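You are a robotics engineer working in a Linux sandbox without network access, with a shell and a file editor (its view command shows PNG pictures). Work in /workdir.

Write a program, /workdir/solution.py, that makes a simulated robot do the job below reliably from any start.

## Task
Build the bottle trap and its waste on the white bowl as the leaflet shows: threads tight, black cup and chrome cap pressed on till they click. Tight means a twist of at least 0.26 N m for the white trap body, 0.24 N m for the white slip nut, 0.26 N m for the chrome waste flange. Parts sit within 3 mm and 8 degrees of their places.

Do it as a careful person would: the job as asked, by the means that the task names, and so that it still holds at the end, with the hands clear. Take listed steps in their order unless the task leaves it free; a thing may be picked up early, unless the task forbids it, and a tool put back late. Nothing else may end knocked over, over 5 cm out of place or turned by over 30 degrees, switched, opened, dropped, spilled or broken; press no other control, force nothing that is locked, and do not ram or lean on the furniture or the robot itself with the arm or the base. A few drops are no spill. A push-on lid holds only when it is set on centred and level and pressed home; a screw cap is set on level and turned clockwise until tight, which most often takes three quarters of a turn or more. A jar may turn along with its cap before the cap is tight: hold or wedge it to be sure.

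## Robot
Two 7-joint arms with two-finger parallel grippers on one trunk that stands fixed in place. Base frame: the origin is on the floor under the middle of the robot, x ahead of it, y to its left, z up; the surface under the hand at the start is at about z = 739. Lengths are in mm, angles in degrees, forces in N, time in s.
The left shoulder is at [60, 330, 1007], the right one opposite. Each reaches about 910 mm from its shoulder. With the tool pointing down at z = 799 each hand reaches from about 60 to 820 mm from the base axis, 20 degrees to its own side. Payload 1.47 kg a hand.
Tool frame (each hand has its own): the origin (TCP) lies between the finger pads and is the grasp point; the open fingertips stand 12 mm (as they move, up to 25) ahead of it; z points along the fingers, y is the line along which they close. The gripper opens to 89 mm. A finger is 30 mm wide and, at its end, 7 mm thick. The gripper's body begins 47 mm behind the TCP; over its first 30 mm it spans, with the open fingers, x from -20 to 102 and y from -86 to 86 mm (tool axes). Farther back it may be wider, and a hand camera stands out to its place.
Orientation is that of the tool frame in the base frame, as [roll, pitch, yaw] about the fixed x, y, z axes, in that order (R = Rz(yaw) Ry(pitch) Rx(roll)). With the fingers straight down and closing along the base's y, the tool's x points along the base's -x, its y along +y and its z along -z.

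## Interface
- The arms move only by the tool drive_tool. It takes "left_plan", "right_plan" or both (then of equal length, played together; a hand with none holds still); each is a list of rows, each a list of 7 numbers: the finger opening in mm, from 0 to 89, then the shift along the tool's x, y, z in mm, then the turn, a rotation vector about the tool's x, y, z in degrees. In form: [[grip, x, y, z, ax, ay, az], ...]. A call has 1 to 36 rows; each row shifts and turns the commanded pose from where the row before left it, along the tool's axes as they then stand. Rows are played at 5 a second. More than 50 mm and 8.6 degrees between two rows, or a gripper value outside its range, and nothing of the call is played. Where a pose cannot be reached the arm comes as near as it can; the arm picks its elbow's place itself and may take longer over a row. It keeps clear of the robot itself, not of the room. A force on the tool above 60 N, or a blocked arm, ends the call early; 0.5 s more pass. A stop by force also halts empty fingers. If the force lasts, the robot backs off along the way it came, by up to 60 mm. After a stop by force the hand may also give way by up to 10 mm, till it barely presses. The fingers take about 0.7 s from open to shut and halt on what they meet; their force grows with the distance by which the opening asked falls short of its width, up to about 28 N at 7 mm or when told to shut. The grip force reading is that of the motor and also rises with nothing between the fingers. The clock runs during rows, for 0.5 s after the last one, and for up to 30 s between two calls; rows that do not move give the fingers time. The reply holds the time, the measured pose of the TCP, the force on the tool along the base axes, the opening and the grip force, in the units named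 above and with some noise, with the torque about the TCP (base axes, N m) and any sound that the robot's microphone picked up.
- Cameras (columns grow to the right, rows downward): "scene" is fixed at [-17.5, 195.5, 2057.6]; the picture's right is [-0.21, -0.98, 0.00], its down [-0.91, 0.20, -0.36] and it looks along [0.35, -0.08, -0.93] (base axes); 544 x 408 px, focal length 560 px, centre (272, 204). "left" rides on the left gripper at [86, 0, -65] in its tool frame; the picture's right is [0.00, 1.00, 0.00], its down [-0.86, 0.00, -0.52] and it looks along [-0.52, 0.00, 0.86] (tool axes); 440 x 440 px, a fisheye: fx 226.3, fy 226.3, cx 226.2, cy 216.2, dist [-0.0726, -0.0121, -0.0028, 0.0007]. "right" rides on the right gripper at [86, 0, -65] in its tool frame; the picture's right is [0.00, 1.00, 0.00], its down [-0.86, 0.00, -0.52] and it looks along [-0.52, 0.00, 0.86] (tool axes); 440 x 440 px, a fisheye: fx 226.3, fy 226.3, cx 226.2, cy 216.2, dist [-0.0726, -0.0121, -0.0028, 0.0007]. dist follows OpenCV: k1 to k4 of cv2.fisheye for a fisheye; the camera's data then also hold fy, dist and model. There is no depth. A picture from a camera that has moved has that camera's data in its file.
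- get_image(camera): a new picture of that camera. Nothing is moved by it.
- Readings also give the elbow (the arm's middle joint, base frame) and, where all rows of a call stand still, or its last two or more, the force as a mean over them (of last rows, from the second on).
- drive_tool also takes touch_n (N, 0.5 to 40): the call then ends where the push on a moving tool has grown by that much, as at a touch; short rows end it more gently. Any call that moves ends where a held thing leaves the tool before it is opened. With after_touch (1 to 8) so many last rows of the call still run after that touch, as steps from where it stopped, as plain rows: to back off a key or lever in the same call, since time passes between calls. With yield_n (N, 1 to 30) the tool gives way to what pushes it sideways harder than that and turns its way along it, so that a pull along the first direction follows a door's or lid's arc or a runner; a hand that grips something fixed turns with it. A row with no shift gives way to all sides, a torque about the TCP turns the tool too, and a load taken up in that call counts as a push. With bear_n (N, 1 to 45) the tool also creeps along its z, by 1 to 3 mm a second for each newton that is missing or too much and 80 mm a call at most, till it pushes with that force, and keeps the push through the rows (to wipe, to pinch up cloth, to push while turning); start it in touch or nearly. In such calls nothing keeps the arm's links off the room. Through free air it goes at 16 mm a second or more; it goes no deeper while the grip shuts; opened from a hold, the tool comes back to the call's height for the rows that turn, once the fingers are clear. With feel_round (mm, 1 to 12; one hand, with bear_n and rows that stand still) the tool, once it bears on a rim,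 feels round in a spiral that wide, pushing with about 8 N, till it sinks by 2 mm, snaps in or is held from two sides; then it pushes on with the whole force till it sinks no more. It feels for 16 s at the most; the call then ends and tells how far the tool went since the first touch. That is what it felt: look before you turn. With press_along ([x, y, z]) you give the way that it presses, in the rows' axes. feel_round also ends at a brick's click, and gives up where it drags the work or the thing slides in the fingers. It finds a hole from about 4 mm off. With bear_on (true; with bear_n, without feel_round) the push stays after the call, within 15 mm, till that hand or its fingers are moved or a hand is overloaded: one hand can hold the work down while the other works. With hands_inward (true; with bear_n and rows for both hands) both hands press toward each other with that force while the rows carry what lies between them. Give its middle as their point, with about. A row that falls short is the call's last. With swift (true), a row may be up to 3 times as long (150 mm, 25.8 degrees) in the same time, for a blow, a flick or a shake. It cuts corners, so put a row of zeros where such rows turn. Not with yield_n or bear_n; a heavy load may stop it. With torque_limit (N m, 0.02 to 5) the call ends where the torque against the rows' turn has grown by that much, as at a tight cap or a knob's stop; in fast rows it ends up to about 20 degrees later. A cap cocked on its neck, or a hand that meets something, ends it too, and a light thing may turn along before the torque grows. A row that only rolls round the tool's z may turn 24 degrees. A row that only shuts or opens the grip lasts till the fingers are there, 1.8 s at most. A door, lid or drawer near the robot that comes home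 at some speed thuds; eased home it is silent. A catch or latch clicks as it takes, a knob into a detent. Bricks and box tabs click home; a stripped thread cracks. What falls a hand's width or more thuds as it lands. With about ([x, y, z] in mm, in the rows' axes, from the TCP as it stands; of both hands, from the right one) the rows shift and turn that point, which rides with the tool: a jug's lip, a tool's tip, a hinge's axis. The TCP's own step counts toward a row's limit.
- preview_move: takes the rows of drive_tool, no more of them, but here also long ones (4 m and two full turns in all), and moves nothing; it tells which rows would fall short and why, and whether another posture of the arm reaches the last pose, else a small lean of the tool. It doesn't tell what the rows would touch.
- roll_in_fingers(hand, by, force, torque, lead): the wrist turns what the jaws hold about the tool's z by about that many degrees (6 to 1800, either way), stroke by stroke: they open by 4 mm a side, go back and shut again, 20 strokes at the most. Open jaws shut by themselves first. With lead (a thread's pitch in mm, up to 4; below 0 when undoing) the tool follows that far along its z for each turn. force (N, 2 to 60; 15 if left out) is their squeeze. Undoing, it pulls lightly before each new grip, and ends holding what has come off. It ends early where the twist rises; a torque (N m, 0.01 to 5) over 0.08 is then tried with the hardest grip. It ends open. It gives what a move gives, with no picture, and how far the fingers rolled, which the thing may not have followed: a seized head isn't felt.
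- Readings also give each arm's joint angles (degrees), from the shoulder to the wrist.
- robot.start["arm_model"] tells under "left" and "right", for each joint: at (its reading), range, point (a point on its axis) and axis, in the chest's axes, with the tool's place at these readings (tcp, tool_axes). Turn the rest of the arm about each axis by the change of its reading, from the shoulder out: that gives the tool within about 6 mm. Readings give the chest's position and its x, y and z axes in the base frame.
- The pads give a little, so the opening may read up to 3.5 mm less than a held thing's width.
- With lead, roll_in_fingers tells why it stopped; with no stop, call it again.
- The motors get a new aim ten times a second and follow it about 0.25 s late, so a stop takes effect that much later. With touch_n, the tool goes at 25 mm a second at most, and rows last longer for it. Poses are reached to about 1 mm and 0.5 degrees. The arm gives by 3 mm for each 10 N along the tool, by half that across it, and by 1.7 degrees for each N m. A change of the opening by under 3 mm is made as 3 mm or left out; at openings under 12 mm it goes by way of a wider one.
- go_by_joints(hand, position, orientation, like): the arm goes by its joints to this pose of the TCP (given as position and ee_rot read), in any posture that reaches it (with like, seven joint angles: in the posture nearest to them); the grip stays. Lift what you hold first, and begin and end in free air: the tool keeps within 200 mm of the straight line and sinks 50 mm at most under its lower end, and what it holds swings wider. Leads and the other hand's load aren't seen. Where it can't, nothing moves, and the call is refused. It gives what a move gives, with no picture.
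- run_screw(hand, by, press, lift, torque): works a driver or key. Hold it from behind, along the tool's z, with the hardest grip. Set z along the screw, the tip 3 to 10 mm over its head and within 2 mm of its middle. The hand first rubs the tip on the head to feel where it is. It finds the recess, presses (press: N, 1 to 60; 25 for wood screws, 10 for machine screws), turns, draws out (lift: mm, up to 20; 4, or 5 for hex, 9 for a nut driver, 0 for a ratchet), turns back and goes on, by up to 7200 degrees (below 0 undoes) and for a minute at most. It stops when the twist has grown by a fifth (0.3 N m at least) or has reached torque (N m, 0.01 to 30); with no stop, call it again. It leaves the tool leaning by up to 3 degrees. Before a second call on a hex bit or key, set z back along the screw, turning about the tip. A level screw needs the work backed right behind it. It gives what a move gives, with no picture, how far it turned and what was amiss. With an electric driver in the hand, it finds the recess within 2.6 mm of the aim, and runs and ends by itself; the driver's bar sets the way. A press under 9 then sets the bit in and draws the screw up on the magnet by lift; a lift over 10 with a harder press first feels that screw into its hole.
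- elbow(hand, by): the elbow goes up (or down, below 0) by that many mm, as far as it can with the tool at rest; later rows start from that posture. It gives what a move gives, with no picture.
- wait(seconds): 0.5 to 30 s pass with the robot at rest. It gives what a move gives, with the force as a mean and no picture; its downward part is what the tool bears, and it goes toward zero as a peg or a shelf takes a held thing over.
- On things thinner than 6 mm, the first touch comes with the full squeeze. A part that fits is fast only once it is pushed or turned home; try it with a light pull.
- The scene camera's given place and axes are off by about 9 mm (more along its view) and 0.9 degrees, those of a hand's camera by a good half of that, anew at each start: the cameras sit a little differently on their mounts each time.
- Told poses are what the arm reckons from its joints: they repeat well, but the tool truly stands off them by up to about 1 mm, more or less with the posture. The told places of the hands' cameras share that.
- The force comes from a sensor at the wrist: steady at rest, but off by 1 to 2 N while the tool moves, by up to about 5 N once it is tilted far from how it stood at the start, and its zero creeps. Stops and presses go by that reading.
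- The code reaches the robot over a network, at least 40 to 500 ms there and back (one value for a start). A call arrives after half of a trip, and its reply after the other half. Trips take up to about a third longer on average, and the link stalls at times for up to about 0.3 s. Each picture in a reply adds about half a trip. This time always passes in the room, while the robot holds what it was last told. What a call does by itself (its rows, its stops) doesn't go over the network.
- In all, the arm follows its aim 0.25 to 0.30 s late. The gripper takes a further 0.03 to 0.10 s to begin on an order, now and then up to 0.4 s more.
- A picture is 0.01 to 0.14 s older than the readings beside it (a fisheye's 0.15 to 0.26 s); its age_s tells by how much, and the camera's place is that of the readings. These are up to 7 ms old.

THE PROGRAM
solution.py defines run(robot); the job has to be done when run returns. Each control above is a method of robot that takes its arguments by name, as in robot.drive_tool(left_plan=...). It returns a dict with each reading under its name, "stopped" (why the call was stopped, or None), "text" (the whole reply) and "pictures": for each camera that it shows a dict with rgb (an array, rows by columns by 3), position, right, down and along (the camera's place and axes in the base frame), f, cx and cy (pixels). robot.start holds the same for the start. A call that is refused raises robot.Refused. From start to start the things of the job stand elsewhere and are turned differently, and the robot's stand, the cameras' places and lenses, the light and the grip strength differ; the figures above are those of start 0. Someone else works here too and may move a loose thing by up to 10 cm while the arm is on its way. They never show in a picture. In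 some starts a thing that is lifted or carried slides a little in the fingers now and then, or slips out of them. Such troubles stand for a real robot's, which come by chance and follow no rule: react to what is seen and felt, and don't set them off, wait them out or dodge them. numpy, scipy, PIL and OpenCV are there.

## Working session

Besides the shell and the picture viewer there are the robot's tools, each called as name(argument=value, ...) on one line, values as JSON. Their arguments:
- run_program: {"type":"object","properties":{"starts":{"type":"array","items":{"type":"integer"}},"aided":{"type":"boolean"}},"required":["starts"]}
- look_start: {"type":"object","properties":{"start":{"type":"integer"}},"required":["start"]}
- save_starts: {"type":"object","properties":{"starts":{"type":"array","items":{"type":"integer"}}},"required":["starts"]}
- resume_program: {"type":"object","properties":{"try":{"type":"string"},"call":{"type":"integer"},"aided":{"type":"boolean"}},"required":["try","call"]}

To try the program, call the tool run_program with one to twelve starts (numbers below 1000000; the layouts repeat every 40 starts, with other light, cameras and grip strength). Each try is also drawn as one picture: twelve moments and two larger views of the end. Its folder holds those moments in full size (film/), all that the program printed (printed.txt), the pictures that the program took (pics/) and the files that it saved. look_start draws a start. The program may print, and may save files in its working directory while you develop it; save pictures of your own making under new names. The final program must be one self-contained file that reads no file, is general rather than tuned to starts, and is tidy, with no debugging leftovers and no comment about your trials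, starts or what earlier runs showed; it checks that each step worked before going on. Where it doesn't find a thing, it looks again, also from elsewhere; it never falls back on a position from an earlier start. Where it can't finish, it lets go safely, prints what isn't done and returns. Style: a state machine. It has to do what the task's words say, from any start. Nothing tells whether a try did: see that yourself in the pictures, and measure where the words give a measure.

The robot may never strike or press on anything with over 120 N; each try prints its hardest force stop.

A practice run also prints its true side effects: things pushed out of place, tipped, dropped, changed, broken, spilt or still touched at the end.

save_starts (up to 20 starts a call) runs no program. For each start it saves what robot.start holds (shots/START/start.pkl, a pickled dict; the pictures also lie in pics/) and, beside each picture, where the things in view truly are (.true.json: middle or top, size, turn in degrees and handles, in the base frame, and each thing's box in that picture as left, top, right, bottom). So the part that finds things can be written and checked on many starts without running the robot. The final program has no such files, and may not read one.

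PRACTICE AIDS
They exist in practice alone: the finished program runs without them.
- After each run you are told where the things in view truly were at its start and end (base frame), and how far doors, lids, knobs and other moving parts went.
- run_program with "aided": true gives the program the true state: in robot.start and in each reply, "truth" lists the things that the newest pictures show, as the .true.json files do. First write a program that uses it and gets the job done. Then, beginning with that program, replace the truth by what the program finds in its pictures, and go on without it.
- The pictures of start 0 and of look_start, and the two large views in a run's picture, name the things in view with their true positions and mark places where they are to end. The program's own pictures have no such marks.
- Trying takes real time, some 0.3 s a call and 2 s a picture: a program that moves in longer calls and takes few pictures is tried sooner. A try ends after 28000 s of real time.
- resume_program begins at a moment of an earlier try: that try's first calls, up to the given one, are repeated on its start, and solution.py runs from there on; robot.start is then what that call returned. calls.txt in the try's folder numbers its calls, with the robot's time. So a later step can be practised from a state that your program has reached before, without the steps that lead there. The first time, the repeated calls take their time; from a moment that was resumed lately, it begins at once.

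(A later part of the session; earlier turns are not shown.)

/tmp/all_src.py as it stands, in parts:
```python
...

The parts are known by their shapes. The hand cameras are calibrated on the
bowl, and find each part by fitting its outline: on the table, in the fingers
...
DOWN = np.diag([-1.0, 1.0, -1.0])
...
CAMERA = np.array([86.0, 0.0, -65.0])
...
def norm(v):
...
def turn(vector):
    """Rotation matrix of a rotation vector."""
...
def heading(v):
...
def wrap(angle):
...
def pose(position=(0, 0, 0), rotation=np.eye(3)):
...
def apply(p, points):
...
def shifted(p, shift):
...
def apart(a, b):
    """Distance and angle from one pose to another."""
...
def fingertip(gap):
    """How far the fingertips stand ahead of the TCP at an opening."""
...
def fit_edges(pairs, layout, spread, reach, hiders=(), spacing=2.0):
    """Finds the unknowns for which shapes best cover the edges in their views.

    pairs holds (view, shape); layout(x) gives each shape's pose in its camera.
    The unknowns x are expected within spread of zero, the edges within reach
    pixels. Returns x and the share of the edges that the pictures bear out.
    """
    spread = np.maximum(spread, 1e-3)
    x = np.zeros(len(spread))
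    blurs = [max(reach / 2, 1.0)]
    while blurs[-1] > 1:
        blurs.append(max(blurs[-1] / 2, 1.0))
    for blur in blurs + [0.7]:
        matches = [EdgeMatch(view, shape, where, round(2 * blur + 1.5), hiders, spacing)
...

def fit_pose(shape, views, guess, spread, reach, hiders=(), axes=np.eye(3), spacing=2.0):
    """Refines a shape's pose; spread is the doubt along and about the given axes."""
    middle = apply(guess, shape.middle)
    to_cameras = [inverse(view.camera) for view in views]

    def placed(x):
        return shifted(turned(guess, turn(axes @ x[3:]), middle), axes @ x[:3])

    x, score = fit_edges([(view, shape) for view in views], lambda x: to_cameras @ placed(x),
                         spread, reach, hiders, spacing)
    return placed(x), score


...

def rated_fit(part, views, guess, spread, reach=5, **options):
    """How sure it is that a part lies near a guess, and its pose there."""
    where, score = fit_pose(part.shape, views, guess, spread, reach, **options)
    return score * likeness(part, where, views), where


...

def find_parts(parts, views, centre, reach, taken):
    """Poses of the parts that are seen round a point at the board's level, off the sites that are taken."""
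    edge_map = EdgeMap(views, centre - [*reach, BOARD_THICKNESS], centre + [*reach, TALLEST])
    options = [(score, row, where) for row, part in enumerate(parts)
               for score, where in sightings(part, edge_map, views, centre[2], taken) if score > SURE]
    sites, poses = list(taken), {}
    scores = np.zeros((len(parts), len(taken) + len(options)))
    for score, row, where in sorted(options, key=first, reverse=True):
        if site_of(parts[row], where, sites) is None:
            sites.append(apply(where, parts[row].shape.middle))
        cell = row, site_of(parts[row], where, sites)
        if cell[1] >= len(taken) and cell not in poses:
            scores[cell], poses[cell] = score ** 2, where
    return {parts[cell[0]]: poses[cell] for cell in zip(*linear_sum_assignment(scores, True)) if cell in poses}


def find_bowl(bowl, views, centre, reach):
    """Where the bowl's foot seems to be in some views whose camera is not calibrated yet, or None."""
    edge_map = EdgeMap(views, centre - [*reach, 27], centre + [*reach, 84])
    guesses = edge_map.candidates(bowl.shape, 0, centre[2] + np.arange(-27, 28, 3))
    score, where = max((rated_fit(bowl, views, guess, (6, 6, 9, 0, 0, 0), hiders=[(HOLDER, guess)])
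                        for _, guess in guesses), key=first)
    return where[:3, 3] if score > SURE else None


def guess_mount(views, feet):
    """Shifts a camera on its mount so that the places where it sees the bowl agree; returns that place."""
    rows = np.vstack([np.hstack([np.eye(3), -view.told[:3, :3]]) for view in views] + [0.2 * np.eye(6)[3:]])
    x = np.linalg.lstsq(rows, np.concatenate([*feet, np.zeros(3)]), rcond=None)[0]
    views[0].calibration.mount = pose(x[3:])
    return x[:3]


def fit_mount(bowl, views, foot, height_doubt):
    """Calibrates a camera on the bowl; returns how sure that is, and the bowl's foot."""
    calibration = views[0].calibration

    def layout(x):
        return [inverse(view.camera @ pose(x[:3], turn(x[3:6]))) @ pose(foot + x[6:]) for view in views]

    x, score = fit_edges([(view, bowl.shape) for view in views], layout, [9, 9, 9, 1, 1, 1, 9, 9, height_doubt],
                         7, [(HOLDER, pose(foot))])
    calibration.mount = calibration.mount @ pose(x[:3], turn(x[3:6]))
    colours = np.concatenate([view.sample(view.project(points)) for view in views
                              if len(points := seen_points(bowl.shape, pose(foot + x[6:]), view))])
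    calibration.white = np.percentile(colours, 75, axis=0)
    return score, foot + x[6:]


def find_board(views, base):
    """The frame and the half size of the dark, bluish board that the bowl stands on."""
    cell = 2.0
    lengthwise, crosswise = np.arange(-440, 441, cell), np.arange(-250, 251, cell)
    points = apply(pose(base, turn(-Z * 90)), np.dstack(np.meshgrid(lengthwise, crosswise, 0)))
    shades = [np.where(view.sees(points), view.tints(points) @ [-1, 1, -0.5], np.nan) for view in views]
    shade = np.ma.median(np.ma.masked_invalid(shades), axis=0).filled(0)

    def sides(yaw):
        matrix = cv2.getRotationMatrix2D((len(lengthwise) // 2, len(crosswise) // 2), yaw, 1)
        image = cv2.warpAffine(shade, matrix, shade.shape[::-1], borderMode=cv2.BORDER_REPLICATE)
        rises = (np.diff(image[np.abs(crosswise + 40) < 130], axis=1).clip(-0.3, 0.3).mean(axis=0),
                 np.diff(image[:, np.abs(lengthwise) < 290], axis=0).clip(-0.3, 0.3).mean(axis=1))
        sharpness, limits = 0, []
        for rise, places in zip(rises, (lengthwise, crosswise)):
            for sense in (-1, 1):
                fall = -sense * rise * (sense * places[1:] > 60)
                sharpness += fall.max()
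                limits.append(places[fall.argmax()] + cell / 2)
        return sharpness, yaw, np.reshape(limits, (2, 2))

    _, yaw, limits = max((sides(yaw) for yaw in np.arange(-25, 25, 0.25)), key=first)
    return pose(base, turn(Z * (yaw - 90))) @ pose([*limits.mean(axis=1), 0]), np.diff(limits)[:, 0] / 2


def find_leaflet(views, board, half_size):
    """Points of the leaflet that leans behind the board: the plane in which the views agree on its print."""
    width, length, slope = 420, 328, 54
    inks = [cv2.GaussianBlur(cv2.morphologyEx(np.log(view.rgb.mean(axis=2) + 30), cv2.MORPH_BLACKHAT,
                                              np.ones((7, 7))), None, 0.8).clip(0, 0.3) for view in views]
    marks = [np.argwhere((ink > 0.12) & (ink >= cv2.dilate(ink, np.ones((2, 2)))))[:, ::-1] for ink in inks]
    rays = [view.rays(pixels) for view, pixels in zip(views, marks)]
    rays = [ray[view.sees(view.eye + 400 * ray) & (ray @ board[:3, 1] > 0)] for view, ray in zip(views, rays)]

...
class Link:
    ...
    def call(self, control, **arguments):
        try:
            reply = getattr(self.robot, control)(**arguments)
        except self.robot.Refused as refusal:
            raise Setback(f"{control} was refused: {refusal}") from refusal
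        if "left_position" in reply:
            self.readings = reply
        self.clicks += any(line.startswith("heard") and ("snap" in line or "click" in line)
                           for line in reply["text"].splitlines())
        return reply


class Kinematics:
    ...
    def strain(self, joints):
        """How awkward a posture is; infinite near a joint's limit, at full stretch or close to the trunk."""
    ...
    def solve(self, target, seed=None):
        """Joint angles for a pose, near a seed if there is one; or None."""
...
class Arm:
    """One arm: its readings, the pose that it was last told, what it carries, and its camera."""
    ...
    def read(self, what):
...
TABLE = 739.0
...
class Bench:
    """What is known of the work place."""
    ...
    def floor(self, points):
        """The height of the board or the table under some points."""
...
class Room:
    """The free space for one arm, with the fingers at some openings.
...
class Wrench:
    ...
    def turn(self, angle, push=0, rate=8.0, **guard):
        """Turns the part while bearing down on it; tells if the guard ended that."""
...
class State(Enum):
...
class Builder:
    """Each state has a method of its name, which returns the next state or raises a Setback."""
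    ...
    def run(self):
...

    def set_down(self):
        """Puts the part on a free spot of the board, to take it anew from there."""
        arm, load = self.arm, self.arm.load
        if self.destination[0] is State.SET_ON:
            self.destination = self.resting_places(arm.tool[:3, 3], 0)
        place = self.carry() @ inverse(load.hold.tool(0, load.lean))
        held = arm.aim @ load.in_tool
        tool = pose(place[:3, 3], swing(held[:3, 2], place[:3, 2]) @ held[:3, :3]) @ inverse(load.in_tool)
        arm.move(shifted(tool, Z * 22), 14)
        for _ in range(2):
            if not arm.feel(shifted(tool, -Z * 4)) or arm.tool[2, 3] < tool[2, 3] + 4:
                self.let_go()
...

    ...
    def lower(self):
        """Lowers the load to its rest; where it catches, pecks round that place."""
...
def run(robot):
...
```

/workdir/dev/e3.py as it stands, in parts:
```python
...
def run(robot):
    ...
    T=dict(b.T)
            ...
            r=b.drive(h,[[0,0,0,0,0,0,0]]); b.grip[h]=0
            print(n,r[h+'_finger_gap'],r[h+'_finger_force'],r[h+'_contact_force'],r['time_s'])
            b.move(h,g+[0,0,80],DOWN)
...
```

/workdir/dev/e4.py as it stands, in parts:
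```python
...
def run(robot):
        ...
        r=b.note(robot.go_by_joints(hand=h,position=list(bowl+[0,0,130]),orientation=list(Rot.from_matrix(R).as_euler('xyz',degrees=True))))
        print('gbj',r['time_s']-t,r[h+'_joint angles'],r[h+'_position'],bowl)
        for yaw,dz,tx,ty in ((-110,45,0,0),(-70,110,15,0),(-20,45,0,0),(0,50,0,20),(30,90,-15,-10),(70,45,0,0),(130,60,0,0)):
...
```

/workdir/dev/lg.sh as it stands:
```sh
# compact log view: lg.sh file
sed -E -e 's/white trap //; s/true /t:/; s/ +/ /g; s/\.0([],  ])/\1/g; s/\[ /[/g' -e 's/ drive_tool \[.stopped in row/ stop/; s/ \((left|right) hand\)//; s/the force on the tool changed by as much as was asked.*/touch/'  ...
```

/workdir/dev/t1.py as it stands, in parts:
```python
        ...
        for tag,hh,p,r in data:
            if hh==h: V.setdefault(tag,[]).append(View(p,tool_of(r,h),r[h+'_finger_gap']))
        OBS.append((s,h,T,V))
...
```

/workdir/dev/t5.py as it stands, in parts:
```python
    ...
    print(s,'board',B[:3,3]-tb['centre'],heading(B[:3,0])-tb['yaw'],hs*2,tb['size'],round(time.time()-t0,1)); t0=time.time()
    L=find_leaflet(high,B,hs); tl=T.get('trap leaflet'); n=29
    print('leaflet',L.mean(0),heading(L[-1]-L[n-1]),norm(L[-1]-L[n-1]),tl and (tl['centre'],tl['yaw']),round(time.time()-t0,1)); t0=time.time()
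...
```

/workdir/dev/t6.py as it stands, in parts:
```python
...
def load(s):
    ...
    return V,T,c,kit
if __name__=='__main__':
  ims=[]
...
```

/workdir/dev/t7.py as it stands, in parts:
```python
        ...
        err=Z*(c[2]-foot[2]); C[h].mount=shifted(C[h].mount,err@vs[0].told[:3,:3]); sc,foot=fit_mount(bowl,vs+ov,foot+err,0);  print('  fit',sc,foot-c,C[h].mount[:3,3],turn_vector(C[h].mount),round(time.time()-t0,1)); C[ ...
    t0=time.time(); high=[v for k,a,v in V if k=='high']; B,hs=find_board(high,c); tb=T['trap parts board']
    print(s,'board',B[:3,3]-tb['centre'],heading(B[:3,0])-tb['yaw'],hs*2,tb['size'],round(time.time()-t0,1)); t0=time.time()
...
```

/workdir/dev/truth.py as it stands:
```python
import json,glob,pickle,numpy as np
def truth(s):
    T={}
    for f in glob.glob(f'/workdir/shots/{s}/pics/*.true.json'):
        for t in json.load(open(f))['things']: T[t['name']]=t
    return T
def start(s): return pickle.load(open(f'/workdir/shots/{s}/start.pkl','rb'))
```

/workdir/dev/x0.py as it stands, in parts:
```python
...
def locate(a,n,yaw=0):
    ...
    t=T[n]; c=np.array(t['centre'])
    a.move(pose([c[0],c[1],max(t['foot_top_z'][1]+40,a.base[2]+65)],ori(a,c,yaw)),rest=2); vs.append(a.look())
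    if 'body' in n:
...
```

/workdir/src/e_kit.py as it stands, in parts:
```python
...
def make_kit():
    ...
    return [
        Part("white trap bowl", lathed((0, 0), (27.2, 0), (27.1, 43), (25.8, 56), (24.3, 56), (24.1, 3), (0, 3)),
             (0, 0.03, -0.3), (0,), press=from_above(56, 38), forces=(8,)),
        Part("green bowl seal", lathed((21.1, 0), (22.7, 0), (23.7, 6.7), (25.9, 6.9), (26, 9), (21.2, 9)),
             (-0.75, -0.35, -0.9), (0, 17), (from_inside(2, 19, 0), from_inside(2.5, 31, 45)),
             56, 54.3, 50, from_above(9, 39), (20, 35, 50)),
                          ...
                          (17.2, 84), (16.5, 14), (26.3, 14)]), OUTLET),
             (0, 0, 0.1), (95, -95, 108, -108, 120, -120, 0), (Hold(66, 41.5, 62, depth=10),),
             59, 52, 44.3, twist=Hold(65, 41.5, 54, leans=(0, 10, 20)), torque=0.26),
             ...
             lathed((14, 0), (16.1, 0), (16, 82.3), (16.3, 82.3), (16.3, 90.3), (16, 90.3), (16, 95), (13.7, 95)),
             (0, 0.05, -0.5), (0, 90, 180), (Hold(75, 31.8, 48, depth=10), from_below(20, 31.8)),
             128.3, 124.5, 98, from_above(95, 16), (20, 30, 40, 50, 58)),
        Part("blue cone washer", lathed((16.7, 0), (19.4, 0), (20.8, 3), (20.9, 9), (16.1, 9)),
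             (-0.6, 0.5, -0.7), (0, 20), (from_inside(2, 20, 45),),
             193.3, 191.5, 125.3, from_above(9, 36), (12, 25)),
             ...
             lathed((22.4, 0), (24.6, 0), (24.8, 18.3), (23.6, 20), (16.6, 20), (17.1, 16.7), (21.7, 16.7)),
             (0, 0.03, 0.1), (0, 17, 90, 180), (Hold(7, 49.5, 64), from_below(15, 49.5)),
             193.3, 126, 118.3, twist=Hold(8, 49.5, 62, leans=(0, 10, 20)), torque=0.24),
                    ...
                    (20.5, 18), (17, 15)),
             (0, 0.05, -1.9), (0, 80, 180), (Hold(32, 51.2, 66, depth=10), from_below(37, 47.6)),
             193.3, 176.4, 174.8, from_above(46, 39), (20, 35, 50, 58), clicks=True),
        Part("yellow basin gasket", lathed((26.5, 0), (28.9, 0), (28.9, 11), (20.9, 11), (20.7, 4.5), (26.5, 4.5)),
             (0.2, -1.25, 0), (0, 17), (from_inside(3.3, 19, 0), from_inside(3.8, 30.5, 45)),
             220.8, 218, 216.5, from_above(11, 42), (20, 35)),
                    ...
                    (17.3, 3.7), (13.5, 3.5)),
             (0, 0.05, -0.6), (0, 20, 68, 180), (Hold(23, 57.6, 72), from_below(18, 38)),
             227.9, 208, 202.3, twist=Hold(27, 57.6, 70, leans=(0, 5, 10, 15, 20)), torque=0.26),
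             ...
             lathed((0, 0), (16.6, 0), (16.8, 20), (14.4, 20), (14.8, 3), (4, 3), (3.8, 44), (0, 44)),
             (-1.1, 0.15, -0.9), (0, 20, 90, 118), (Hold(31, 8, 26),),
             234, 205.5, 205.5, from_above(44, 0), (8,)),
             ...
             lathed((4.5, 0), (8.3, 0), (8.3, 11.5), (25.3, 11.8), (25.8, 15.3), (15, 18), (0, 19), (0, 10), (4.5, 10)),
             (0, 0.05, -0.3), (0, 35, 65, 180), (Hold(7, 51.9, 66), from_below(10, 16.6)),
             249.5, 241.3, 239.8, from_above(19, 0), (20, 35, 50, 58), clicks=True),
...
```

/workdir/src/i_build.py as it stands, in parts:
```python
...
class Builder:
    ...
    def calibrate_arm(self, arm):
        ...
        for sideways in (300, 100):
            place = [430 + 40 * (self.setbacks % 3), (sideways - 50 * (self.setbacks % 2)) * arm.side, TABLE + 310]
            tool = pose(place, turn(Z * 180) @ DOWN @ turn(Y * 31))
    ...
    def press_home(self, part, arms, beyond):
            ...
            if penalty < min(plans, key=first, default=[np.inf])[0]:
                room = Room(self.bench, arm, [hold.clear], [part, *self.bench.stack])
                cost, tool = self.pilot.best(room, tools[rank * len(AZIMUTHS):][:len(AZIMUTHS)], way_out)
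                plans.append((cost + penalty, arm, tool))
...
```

```bash
cd /workdir && cat > dev/sub.py <<'E'
def sub(f,a,b,n=1):
    f='/workdir/src/'+f if '/' not in f else f
    s=open(f).read(); assert a in s,(f,a); open(f,'w').write(s.replace(a,b) if n==0 else s.replace(a,b,n))
def cut(f,a,b,new):
    "replaces from a up to (not including) b"
    f='/workdir/src/'+f
    s=open(f).read(); i=s.index(a); j=s.index(b,i+1) if b else len(s); open(f,'w').write(s[:i]+new+s[j:])
E
cd dev && python3 - <<'E'
from sub import *
f='e_kit.py'
for a,b in (("(0, 0.03, -0.3), (0,)","(0, 0, -0.1), (0,)"),("(-0.75, -0.35, -0.9)","(-0.6, -0.3, -0.25)"),("(0, 0, 0.1), (95","(0, 0, 0.3), (95"),("(0, 0.05, -0.5)","(0, 0.05, -0.35)"),("(-0.6, 0.5, -0.7)","(-0.48, 0.4, -0.1)"),("(0, 0.03, 0.1)","(0, 0, 0.2)"),("(0, 0.05, -1.9)","(0, 0.05, -1.15)"),("(0.2, -1.25, 0)","(0.2, -1, 0.2)"),("(0, 0.05, -0.3), (0, 35","(0, 0, 0), (0, 35"),("(0, 0.05, -0.6)","(0, 0.05, -0.3)"),("(-1.1, 0.15, -0.9)","(-0.85, 0.13, -0.15)")): sub(f,a,b)
from truth import *
for n in range(40):
    T=truth(n); b=T['trap parts board']; l=T.get('trap leaflet')
    if l:
        d=np.array(l['centre'][:2])-b['centre'][:2]; a=np.radians(b['yaw']); print(n,(d@[np.cos(a),np.sin(a)]).round(),(d@[-np.sin(a),np.cos(a)]).round(),l['yaw']-b['yaw'],end=' | ')
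print()
for n in range(40): print(n,[(k.split()[-1],t['tilt']) for k,t in truth(n).items() if t['tilt'] not in (0,) and not(k.endswith('body') and t['tilt']==95)],end=' ')
E
cat > mock.py <<'E'
import lib
from lib import *
from truth import truth,start
import traceback
def true_pose(p,t,bench):
    c=np.array(t['centre']); sh=p.shape
    if 'body' in p.name:
        Rs=[turn(Z*t['yaw'])@turn(Y*10)@turn(X*t['tilt']*s) for s in (1,-1)]; R=Rs[int(c[0])%2]
        W=pose(c-R@[14,0,42],R)
    elif t['tilt']<3: return pose([c[0],c[1],t['foot_top_z'][0]])
    else:
        Ws=[pose(c-(R:=turn(Z*y)@turn(X*t['tilt']))@sh.middle,R) for y in range(0,360,10)]
        W=max(Ws,key=lambda W:(lambda s:(s[:,2]-bench.floor(s)).min())(apply(W,sh.skin)))
    s=apply(W,sh.skin); return shifted(W,-Z*min(0,(s[:,2]-bench.floor(s)).min()))
class Mock:
    class Refused(Exception): pass
    def __init__(s,n):
        s.start=start(n); s.r=dict(s.start); s.t=0; s.calls=0; s.pics=0; T=truth(n); s.T=T
        s.foot=np.array(T['white trap bowl']['centre'])-Z*28; b=T['trap parts board']
        s.board=pose([*b['centre'][:2],s.foot[2]],turn(Z*b['yaw'])); s.w=Bench(); s.w.board=s.board; s.w.half_size=np.array([319,149.]); s.w.level=s.foot[2]
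        s.P={p.name:true_pose(p,T[p.name],s.w) for p in s.w.kit}
        l=T.get('trap leaflet') or dict(centre=apply(s.board,[0,300,0]),yaw=b['yaw'])
        g=np.mgrid[-222:223:12,0:340:12,0:1].reshape(3,-1).T
        s.leaf=apply(pose([*l['centre'][:2],s.foot[2]-9],turn(Z*l['yaw']))@pose([0,-96,0],turn(X*54)),g)
    def bind(s,B):
        s.B=B; s.aim={a.name:a.told_tool for a in B.pilot.arms}; s.A={a.name:a for a in B.pilot.arms}
    def put(s,h,P,q,stop=None,F=0,tq=0):
        s.r=dict(s.r); s.calls+=1; s.t+=.7
        s.r.update({h+'_position':P[:3,3].tolist(),h+'_ee_rot':Rotation.from_matrix(P[:3,:3]).as_euler('xyz',degrees=True).tolist(),h+'_joint angles':q.tolist(),'stopped':stop,'text':'heard: snap' if F>25 else '',h+'_contact_force':[0,0,F],h+'_wrist_torque':[0,0,tq]}); return s.r
    def wait(s,seconds): s.t+=.7; s.calls+=1; return dict(s.r,stopped=None)
    def get_image(s,camera):
        s.pics+=1; s.calls+=1; P=s.A[camera].told_tool; p=dict(s.start['pictures'][camera]); R=P[:3,:3]
        p.update(position=apply(P,CAMERA),right=R@Y,down=R@[-.857,0,-.515],along=R@[-.515,0,.857]); return dict(text='',pictures={camera:p})
    def go_by_joints(s,hand,position,orientation,like):
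        P=pose(position,Rotation.from_euler('xyz',orientation,degrees=True).as_matrix()); s.aim[hand]=P; s.t+=1+np.abs(like-s.A[hand].joints).max()/60; return s.put(hand,P,np.array(like))
    def depth(s,a,P):
        B=s.B; p=B.part; st=B.state
        if a is not B.arm: return -9
        if st=='set_on' and a.load: return s.foot[2]+p.rest-(P@a.load.in_tool)[2,3] if norm((P@a.load.in_tool)[:2,3]-s.foot[:2])<5 else -9
        if st in('set_down','finish') and a.load: return s.foot[2]-apply(P@a.load.in_tool,p.shape.skin)[:,2].min()
        if st in('press','calibrate'):
            p=p or B.bowl; return s.foot[2]+p.home+p.shape.height-(apply(P,[-12,0,fingertip(a.gap)-3])[2]-3)
        return -9
    def drive_tool(s,left_plan=None,right_plan=None,touch_n=None,torque_limit=None):
        h='left' if left_plan else 'right'; a=s.A[h]; q=a.joints; stop=None; tq=0; ang=0
        if apart(s.aim[h],a.told_tool)[0]>30: print('aim?')
        assert len(left_plan or right_plan)<=36
        for row in left_plan or right_plan:
            assert norm(np.array(row[1:4]))<=50 and (norm(np.array(row[4:]))<=8.6 or (row[1:6]==[0]*5 and abs(row[6])<=24)),row
            old=s.aim[h]; s.aim[h]=P=old@pose(row[1:4],turn(row[4:])); s.t+=max(.2,norm(np.array(row[1:4]))/25*bool(touch_n)); g=row[0]
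            k=a.kinematics; st=k.strain; k.strain=lambda j:0; q2=k.solve(P,q); del k.strain
            if q2 is None: print('  UNREACH',s.B.state,h,P[:3,3]); q2=q
            if np.any(q2<k.low) or np.any(q2>k.high): print('  LIMIT',s.B.state,q2)
            q=q2; ang+=wrap(heading(old[:3,1])-heading(P[:3,1]))
            if s.B.state=='screw' and a is s.B.arm and g==0 and not s.pointing: tq=.03+max(0,s.B.part.turned+ang-1130)*.05
            if touch_n and s.depth(a,P)>0: stop='as was asked'; break
            if torque_limit and tq>torque_limit: stop='asked'; break
        d=max(0,s.depth(a,P)); P=shifted(P,Z*d)
        if stop: s.aim[h]=P; d=0
        if g==0 and s.r[h+'_finger_gap']>0:
            g=s.width.get(h,0)
        s.r[h+'_finger_gap']=g
        return s.put(h,P,q,stop,d*2.2,tq)
def main(n,verbose=False):
    M=Mock(n); M.pointing=False; L=vars(lib)
    L['find_bowl']=lambda *a:M.foot.copy(); L['guess_mount']=lambda *a:M.foot.copy(); L['fit_mount']=lambda *a:(.9,M.foot.copy())
    L['find_board']=lambda *a:(M.board,np.array([319,149.])); L['find_leaflet']=lambda *a:M.leaf
    L['find_parts']=lambda parts,*a:{p:M.P[p.name] if p.pose is None else p.pose for p in parts}
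    L['refine']=L['rated_fit']=lambda p,v,g,*a,**k:(.9,g); L['fit_pose']=lambda p,v,g,*a,**k:(g,.9)
    B=Builder(M); M.bind(B); notes=[]; M.width={}
    def has(a,hold):
        if a.grip==0: M.width[a.name]=M.r[a.name+'_finger_gap']=a.link.readings[a.name+'_finger_gap']=hold.width
        return True
    Arm.has=has
    po=B.point_outlet
    def point(*a):
        M.pointing=True; po(*a); M.pointing=False
    B.point_outlet=point
    for st in State:
        def w(name=st.name.lower(),f=getattr(B,st.name.lower())):
            B.state=name; t0=time.process_time(); c0=M.calls; s0=M.t
            if not B.arm.load: M.width={}
            try: r=f()
            except Setback as e:
                if verbose: traceback.print_exc(limit=-5)
                notes.append(f'!{name}({B.part and B.part.name.split()[-1]}): {e}'); raise
            finally:
                if verbose: print(name,B.part and B.part.name,B.arm.name,'cpu %.1f calls %d t %.0f'%(time.process_time()-t0,M.calls-c0,M.t-s0))
            if name=='grasp': l=B.arm.load; notes.append('%s:%s%d%s'%(B.part.name.split()[-1],B.arm.name[0],l.lean,'*' if r is State.SET_DOWN else ''))
            return r
        setattr(B,st.name.lower(),w)
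    t0=time.process_time(); L['print']=lambda *a:None
    B.run()
    seen=[]; [seen.append(x) for x in notes if x not in seen]
    print(n,'OK' if not B.bench.loose else 'FAIL','cpu %.0f t %.0f calls %d pics %d'%(time.process_time()-t0,M.t,M.calls,M.pics),' '.join(seen),flush=True)
    return B,M
if __name__=='__main__':
    v='-v' in sys.argv
    for n in sys.argv[1:]:
        if n!='-v': main(int(n),v)
E
export OMP_NUM_THREADS=1; python3 mock.py -v 4 2>&1 | tail -90 | cut -c1-200
```

```text
1 39.0 324.0 7.0 | 2 -20.0 293.0 -5.0 | 5 84.0 277.0 0.0 | 7 35.0 314.0 6.0 | 9 -10.0 323.0 2.0 | 10 19.0 314.0 -1.0 | 12 40.0 324.0 14.0 | 15 11.0 299.0 5.0 | 21 77.0 305.0 3.0 | 22 38.0 313.0 2.0 | 23 15.0 320.0 4.0 | 25 -11.0 322.0 10.0 | 26 34.0 281.0 5.0 | 27 56.0 289.0 4.0 | 29 28.0 319.0 0.0 | 30 70.0 280.0 -2.0 | 33 14.0 299.0 7.0 | 34 67.0 274.0 2.0 | 37 35.0 307.0 -1.0 | 
0 [('seal', 16)] 1 [] 2 [('cup', 180)] 3 [('seal', 17), ('body', 105)] 4 [] 5 [('body', 91)] 6 [('seal', 19), ('nut', 16)] 7 [('body', 120)] 8 [] 9 [] 10 [('seal', 20)] 11 [('nut', 14)] 12 [('nut', 15)] 13 [('seal', 16), ('gasket', 17), ('body', 93)] 14 [] 15 [('washer', 22)] 16 [('body', 94), ('nut', 20)] 17 [('seal', 16)] 18 [('seal', 16)] 19 [('seal', 17)] 20 [] 21 [] 22 [('gasket', 16)] 23 [] 24 [('body', 104), ('nut', 15)] 25 [('body', 85)] 26 [('seal', 18), ('body', 93)] 27 [('body', 111)] 28 [] 29 [('body', 109)] 30 [] 31 [('body', 85)] 32 [('body', 91), ('nut', 15)] 33 [('body', 111)] 34 [('nut', 18)] 35 [] 36 [('body', 108)] 37 [('body', 99), ('nut', 17)] 38 [] 39 [] calibrate None left cpu 0.0 calls 2 t 8
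Traceback (most recent call last):
  File "/workdir/dev/mock.py", line 100, in <module>
    if n!='-v': main(int(n),v)
                ~~~~^^^^^^^^^^
  File "/workdir/dev/mock.py", line 93, in main
    B.run()
    ~~~~~^^
  File "/tmp/all_src.py", line 1403, in run
    state = getattr(self, state.name.lower())()
  File "/workdir/dev/mock.py", line 83, in w
    try: r=f()
           ~^^
  File "/tmp/all_src.py", line 1418, in calibrate
    views = [view for arm in self.pilot.arms for view in self.calibrate_arm(arm)]
                                                         ~~~~~~~~~~~~~~~~~~^^^^^
  File "/tmp/all_src.py", line 1429, in calibrate_arm
    arm.swing_to(tool, arm.kinematics.solve(tool))
    ~~~~~~~~~~~~^^^^^^^^^^^^^^^^^^^^^^^^^^^^^^^^^^
  File "/tmp/all_src.py", line 949, in swing_to
    reply = self.link.call("go_by_joints", hand=self.name, orientation=angles.tolist(), like=joints.tolist(),
                                                                                             ^^^^^^^^^^^^^
AttributeError: 'NoneType' object has no attribute 'tolist'
```

```bash
cd /workdir/dev && export OMP_NUM_THREADS=1; python3 - <<'E'
from lib import *
from mock import *
M=Mock(4); B=Builder(M)
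for a in B.pilot.arms:
  for x in (430,470,500,540):
    for y in (300,100,50):
        tool=pose([x,y*a.side,TABLE+310],turn(Z*180)@DOWN@turn(Y*31)); q=a.kinematics.solve(tool); print(x,y,q, q is not None and a.kinematics.strain(q))
  print(a.kinematics.solve(a.home))
E
```

```text
430 300 None False
430 100 [ 39.37 -26.1    0.   137.92 -26.78  46.51  54.3 ] 0.8429178677331011
430 50 [ 45.23 -19.     0.   131.47 -29.24  48.49  61.21] 0.353638649016905
470 300 None False
470 100 [ 35.33 -19.66   0.   133.04 -25.67  43.46  50.53] 0.23958996234341562
470 50 [ 41.07 -13.38   0.   126.74 -28.15  45.87  57.22] 0.2908633318624154
500 300 [  4.62 -28.91   0.   142.66  -4.13  35.39   7.35] 1.043989962217608
500 100 [ 32.79 -14.79   0.   128.91 -24.75  41.8   47.9 ] 0.21276213755779633
500 50 [ 38.4   -8.98   0.   122.68 -27.21  44.43  54.38] 0.26654440079232855
540 300 [  4.12 -20.55   0.   136.13  -3.87  33.53   6.79] 0.05565317484923169
540 100 [ 29.93  -8.27   0.   122.8  -23.39  40.35  44.53] 0.1866557557838062
540 50 [ 35.34  -2.97   0.   116.63 -25.8   43.22  50.71] 0.23520372891653313
[-20.16 -30.66   0.   125.55   0.    85.1   -0.13]
430 300 None False
430 100 [ 39.43 -26.04   0.   137.91 -26.79  46.49  54.32] 0.8364956466899393
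430 50 [ 45.28 -18.95   0.   131.46 -29.25  48.47  61.22] 0.35341546454967976
470 300 None False
470 100 [ 35.38 -19.61   0.   133.02 -25.68  43.44  50.56] 0.2392122498260104
470 50 [ 41.12 -13.32   0.   126.73 -28.16  45.85  57.24] 0.2910519129518121
500 300 [  4.7  -28.86   0.   142.65  -4.16  35.37   7.41] 1.0384444899036271
500 100 [ 32.84 -14.73   0.   128.89 -24.77  41.78  47.92] 0.21299439204394927
500 50 [ 38.45  -8.93   0.   122.67 -27.22  44.41  54.4 ] 0.2667166904002683
540 300 [  4.19 -20.51   0.   136.13  -3.9   33.5    6.84] 0.05449080932793025
540 100 [ 29.98  -8.22   0.   122.79 -23.4   40.34  44.55] 0.18685510115023074
540 50 [ 35.39  -2.93   0.   116.61 -25.81  43.2   50.73] 0.2353499012891807
[-20.11 -30.68   0.   125.58   0.01  85.11  -0.14]
```

```bash
cd /workdir/dev && export OMP_NUM_THREADS=1; python3 - <<'E'
from sub import *
sub('i_build.py','430 + 40 * (self.setbacks % 3)','510 + 25 * (self.setbacks % 3)')
E
python3 mock.py -v 4 2>&1 | tail -90 | cut -c1-200
```

```text
Traceback (most recent call last):
  File "/workdir/dev/mock.py", line 83, in w
    try: r=f()
           ~^^
  File "/tmp/all_src.py", line 1696, in press
    height = self.press_home(part, self.pilot.arms, 4)
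  File "/tmp/all_src.py", line 1714, in press_home
    raise Setback(f"there is no way to press on the {part.name}")
lib.Setback: there is no way to press on the blue cone washer
calibrate None right cpu 0.9 calls 62 t 88
survey None right cpu 0.7 calls 39 t 50
choose green bowl seal right cpu 0.0 calls 0 t 0
locate green bowl seal left cpu 0.8 calls 7 t 9
grasp green bowl seal left cpu 0.4 calls 8 t 9
set_on green bowl seal left cpu 0.3 calls 11 t 13
aim?
press green bowl seal left cpu 0.1 calls 10 t 14
check green bowl seal left cpu 0.1 calls 6 t 5
choose white trap body left cpu 0.0 calls 0 t 0
locate white trap body left cpu 0.5 calls 7 t 8
grasp white trap body left cpu 0.2 calls 9 t 10
set_on white trap body left cpu 0.3 calls 9 t 13
screw white trap body right cpu 1.3 calls 54 t 120
check white trap body right cpu 0.1 calls 7 t 10
choose grey inlet pipe right cpu 0.0 calls 0 t 0
locate grey inlet pipe right cpu 0.6 calls 6 t 7
grasp grey inlet pipe right cpu 0.7 calls 9 t 10
set_on grey inlet pipe right cpu 0.3 calls 11 t 13
aim?
aim?
press grey inlet pipe right cpu 0.2 calls 12 t 18
check grey inlet pipe right cpu 0.3 calls 6 t 7
choose blue cone washer right cpu 0.0 calls 0 t 0
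locate blue cone washer right cpu 0.6 calls 7 t 9
grasp blue cone washer right cpu 0.3 calls 9 t 10
set_on blue cone washer right cpu 0.3 calls 11 t 14
press blue cone washer right cpu 0.5 calls 0 t 0
recover blue cone washer right cpu 0.0 calls 0 t 0
inspect blue cone washer right cpu 0.1 calls 6 t 8
press blue cone washer right cpu 0.3 calls 9 t 18
check blue cone washer right cpu 0.1 calls 6 t 7
choose white slip nut right cpu 0.0 calls 0 t 0
locate white slip nut right cpu 1.0 calls 8 t 10
grasp white slip nut right cpu 0.6 calls 9 t 10
set_on white slip nut right cpu 0.3 calls 9 t 15
screw white slip nut right cpu 1.1 calls 43 t 98
check white slip nut right cpu 0.1 calls 7 t 8
choose black waste cup right cpu 0.0 calls 0 t 0
locate black waste cup right cpu 0.6 calls 7 t 8
grasp black waste cup right cpu 0.4 calls 9 t 10
set_on black waste cup right cpu 0.3 calls 11 t 14
aim?
aim?
press black waste cup right cpu 0.2 calls 11 t 15
check black waste cup right cpu 0.1 calls 6 t 6
choose yellow basin gasket right cpu 0.0 calls 0 t 0
locate yellow basin gasket right cpu 0.7 calls 7 t 9
grasp yellow basin gasket right cpu 0.5 calls 9 t 10
set_on yellow basin gasket right cpu 0.3 calls 11 t 14
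press yellow basin gasket right cpu 0.2 calls 9 t 12
check yellow basin gasket right cpu 0.1 calls 6 t 6
choose chrome waste flange right cpu 0.0 calls 0 t 0
locate chrome waste flange right cpu 0.6 calls 7 t 9
grasp chrome waste flange right cpu 0.4 calls 9 t 10
set_on chrome waste flange right cpu 0.3 calls 9 t 12
screw chrome waste flange right cpu 1.0 calls 38 t 85
check chrome waste flange right cpu 0.1 calls 7 t 9
choose teal hair catcher right cpu 0.0 calls 0 t 0
locate teal hair catcher right cpu 1.0 calls 7 t 9
grasp teal hair catcher right cpu 0.8 calls 9 t 10
set_on teal hair catcher right cpu 0.3 calls 9 t 13
press teal hair catcher right cpu 0.2 calls 8 t 9
check teal hair catcher right cpu 0.1 calls 6 t 6
choose chrome waste cap right cpu 0.0 calls 0 t 0
locate chrome waste cap right cpu 0.8 calls 7 t 10
grasp chrome waste cap right cpu 0.5 calls 9 t 10
set_on chrome waste cap right cpu 0.3 calls 11 t 14
aim?
aim?
press chrome waste cap right cpu 0.2 calls 11 t 15
check chrome waste cap right cpu 0.1 calls 6 t 6
choose chrome waste cap right cpu 0.0 calls 0 t 0
finish chrome waste cap right cpu 0.2 calls 1 t 3
4 OK cpu 23 t 938 calls 637 pics 97 seal:l0 body:l60 pipe:r0 washer:r45 !press(washer): there is no way to press on the blue cone washer nut:r0 cup:r0 gasket:r0 flange:r0 catcher:r0 cap:r0
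```

```bash
cd /workdir/dev && export OMP_NUM_THREADS=1; python3 - <<'E'
from sub import *
sub('i_build.py','''                room = Room(self.bench, arm, [hold.clear], [part, *self.bench.stack])
                cost, tool''','''                room = Room(self.bench, arm, [hold.clear], self.bench.stack, [part])
                cost, tool''')
sub('/workdir/dev/mock.py',"        if apart(s.aim[h],a.told_tool)[0]>30: print('aim?')\n","")
E
cat > allmock.sh <<'E'
cd /workdir/dev; export OMP_NUM_THREADS=1
python3 mock.py $(seq 0 2 39) > /tmp/m1 2>&1 &
python3 mock.py $(seq 1 2 39) > /tmp/m2 2>&1; wait
cat /tmp/m1 /tmp/m2 | sort -n | sed -E 's/ (seal|pipe|nut|cup|gasket|flange|catcher|cap):[lr]0( |$)/ /g; s/ (seal|pipe|nut|cup|gasket|flange|catcher|cap):[lr]0( |$)/ /g; s/washer:[lr]45 //' | cut -c1-420
E
timeout 570 bash allmock.sh
```

```text
  UNREACH grasp right [466.57 216.06 787.89]
  UNREACH grasp right [466.57 216.06 787.89]
  UNREACH grasp right [466.57 216.06 792.69]
  UNREACH grasp right [466.57 216.06 797.36]
  UNREACH grasp right [466.57 216.06 799.91]
  UNREACH grasp right [466.57 216.06 802.17]
  UNREACH grasp right [466.57 216.06 806.98]
  UNREACH grasp right [466.57 216.06 811.79]
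  UNREACH grasp right [466.57 216.06 811.79]
  UNREACH grasp right [466.57 216.06 816.59]
  UNREACH grasp right [466.57 216.06 821.4 ]
  UNREACH grasp right [466.57 216.06 823.81]
  UNREACH grasp right [466.57 216.06 826.21]
  UNREACH grasp right [466.57 216.06 831.02]
  UNREACH grasp right [466.57 216.06 835.83]
  UNREACH grasp right [481.15 213.15 779.89]
  UNREACH grasp right [481.15 213.15 779.89]
  UNREACH grasp right [481.15 213.15 784.69]
  UNREACH grasp right [481.15 213.15 789.36]
  UNREACH grasp right [481.15 213.15 791.91]
  UNREACH grasp right [481.15 213.15 794.17]
  UNREACH grasp right [481.15 213.15 798.98]
  UNREACH grasp right [481.15 213.15 803.79]
  UNREACH grasp right [481.15 213.15 803.79]
  UNREACH grasp right [481.15 213.15 808.59]
  UNREACH grasp right [481.15 213.15 813.4 ]
  UNREACH grasp right [481.15 213.15 815.81]
  UNREACH grasp right [481.15 213.15 818.21]
  UNREACH grasp right [481.15 213.15 823.02]
  UNREACH grasp right [481.15 213.15 827.83]
  UNREACH recover left [686.41  32.45 934.27]
  UNREACH recover left [686.65  32.37 934.27]
  UNREACH recover left [686.66  32.39 920.56]
  UNREACH recover left [686.69  32.27 934.27]
  UNREACH recover left [686.72  32.3  920.66]
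  UNREACH recover left [686.74  32.27 934.27]
  UNREACH recover left [686.76  32.29 920.56]
  UNREACH recover left [686.8   32.31 906.94]
  UNREACH recover left [686.92  32.09 893.27]
  UNREACH recover left [686.93  32.09 934.29]
  UNREACH recover left [686.94  32.11 920.58]
  UNREACH recover left [686.97  32.15 906.96]
0 OK cpu 27 t 950 calls 639 pics 95 body:l60 nut:l10 gasket:r45 
1 FAIL cpu 5 t 195 calls 146 pics 31 !locate(body): there is no way to take the white trap body
2 OK cpu 41 t 1027 calls 679 pics 103 body:l60 pipe:l10 !set_on(washer): there is no clear way for the right arm nut:r20 cup:r-120* cup:r-60 gasket:r45 flange:r10 catcher:l20 cap:l20
3 FAIL cpu 5 t 186 calls 145 pics 31 !locate(body): there is no way to take the white trap body
4 OK cpu 23 t 931 calls 631 pics 95 body:l60 flange:r0 
5 OK cpu 21 t 926 calls 635 pics 95 body:l60 flange:l0 
6 FAIL cpu 5 t 187 calls 146 pics 31 !locate(body): there is no way to take the white trap body
7 FAIL cpu 25 t 614 calls 400 pics 74 body:l-60 !grasp(washer): there is no clear way for the right arm !screw(nut): there is no clear way for the right arm
8 OK cpu 28 t 994 calls 678 pics 103 pipe:l0* body:l60 !set_on(body): there is no clear way for the left arm body:r10 flange:l0 
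9 OK cpu 32 t 994 calls 673 pics 103 pipe:r0* body:r-45 !set_on(body): there is no clear way for the right arm body:r0 !locate(flange): there is no clear way for the left arm flange:l20 cap:l10
10 OK cpu 22 t 948 calls 639 pics 95 seal:r45 body:l60 flange:l0 
11 FAIL cpu 5 t 186 calls 146 pics 31 !locate(body): there is no way to take the white trap body
12 OK cpu 31 t 1007 calls 669 pics 99 pipe:r0* body:l60 gasket:l45 catcher:l10 
13 OK cpu 25 t 967 calls 647 pics 95 seal:r45 body:l-45 flange:l0 
14 OK cpu 35 t 959 calls 633 pics 95 body:r-60 pipe:r10 nut:l10 cup:l10 gasket:r45 flange:r10 catcher:r10 cap:r10
15 FAIL cpu 4 t 190 calls 145 pics 31 !locate(body): there is no way to take the white trap body
16 FAIL cpu 22 t 596 calls 382 pics 58 body:r-60 !screw(nut): there is no clear way for the right arm !inspect(nut): there is no clear way for the right arm
17 OK cpu 31 t 1022 calls 682 pics 103 seal:r45 pipe:r0* body:l60 !set_on(washer): there is no clear way for the right arm cup:r-10 catcher:l10 
18 OK cpu 26 t 984 calls 659 pics 99 pipe:l0* body:l60 flange:l0 
19 FAIL cpu 7 t 222 calls 169 pics 35 pipe:l0* !locate(body): there is no way to take the white trap body
20 OK cpu 32 t 1003 calls 679 pics 103 pipe:r0* body:r-60 !set_on(washer): there is no clear way for the right arm cup:l-10 catcher:l10 
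21 OK cpu 28 t 975 calls 659 pics 99 body:l60 !set_on(body): there is no clear way for the left arm body:l0 nut:l-10 cup:l-20 cap:l0
22 OK cpu 32 t 952 calls 638 pics 95 body:r-60 nut:l-10 cup:r-20 catcher:r10 
23 OK cpu 26 t 975 calls 659 pics 99 pipe:r0* body:l-60 flange:r0 
24 FAIL cpu 8 t 214 calls 166 pics 35 pipe:r0* !locate(body): there is no way to take the white trap body
25 OK cpu 29 t 988 calls 665 pics 99 pipe:r0* body:l60 flange:r0 
26 OK cpu 27 t 955 calls 636 pics 95 body:l60 pipe:r10 cup:r10 flange:r10 catcher:r10 cap:r10
27 FAIL cpu 5 t 194 calls 146 pics 31 !locate(body): there is no way to take the white trap body
28 FAIL cpu 21 t 593 calls 387 pics 58 body:r-60 pipe:l20 !press(pipe): the grey inlet pipe stands 2.1 mm off its place !press(pipe): the grey inlet pipe stands 2.2 mm off its place !press(pipe): the grey inlet pipe stands 2.3 mm off its place
29 OK cpu 28 t 965 calls 644 pics 95 body:l-60 pipe:r10 nut:l-10 catcher:l0 
30 OK cpu 25 t 946 calls 637 pics 95 body:r-60 cup:l10 cap:r0
31 FAIL cpu 8 t 222 calls 168 pics 35 seal:l45 pipe:r10* !locate(body): there is no way to take the white trap body
32 OK cpu 28 t 959 calls 638 pics 95 body:r-60 nut:l30 gasket:l45 catcher:l10 
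33 FAIL cpu 5 t 191 calls 145 pics 31 !locate(body): there is no way to take the white trap body
34 OK cpu 29 t 978 calls 660 pics 101 pipe:r0* body:l60 flange:r0 !screw(flange): there is no clear way for the left arm catcher:r10 
35 FAIL cpu 22 t 845 calls 540 pics 79 body:l-45 !screw(body): the white trap body doesn't get tight pipe:l20 !press(pipe): the grey inlet pipe stands 2.3 mm off its place !press(pipe): the grey inlet pipe stands 2.2 mm off its place !press(pipe): the grey inlet pipe stands 2.1 mm off its place !press(pipe): the grey inlet pipe stands 2.5 mm off its place
36 FAIL cpu 9 t 209 calls 161 pics 35 body:l-60 !set_on(body): there is no clear way for the left arm !set_down(body): there is no clear way for the left arm
37 FAIL cpu 7 t 217 calls 167 pics 35 pipe:r0* !locate(body): there is no way to take the white trap body
38 FAIL cpu 23 t 580 calls 389 pics 72 body:r-60 !screw(nut): there is no clear way for the right arm
39 FAIL cpu 7 t 225 calls 169 pics 35 pipe:l0* !locate(body): there is no way to take the white trap body
```

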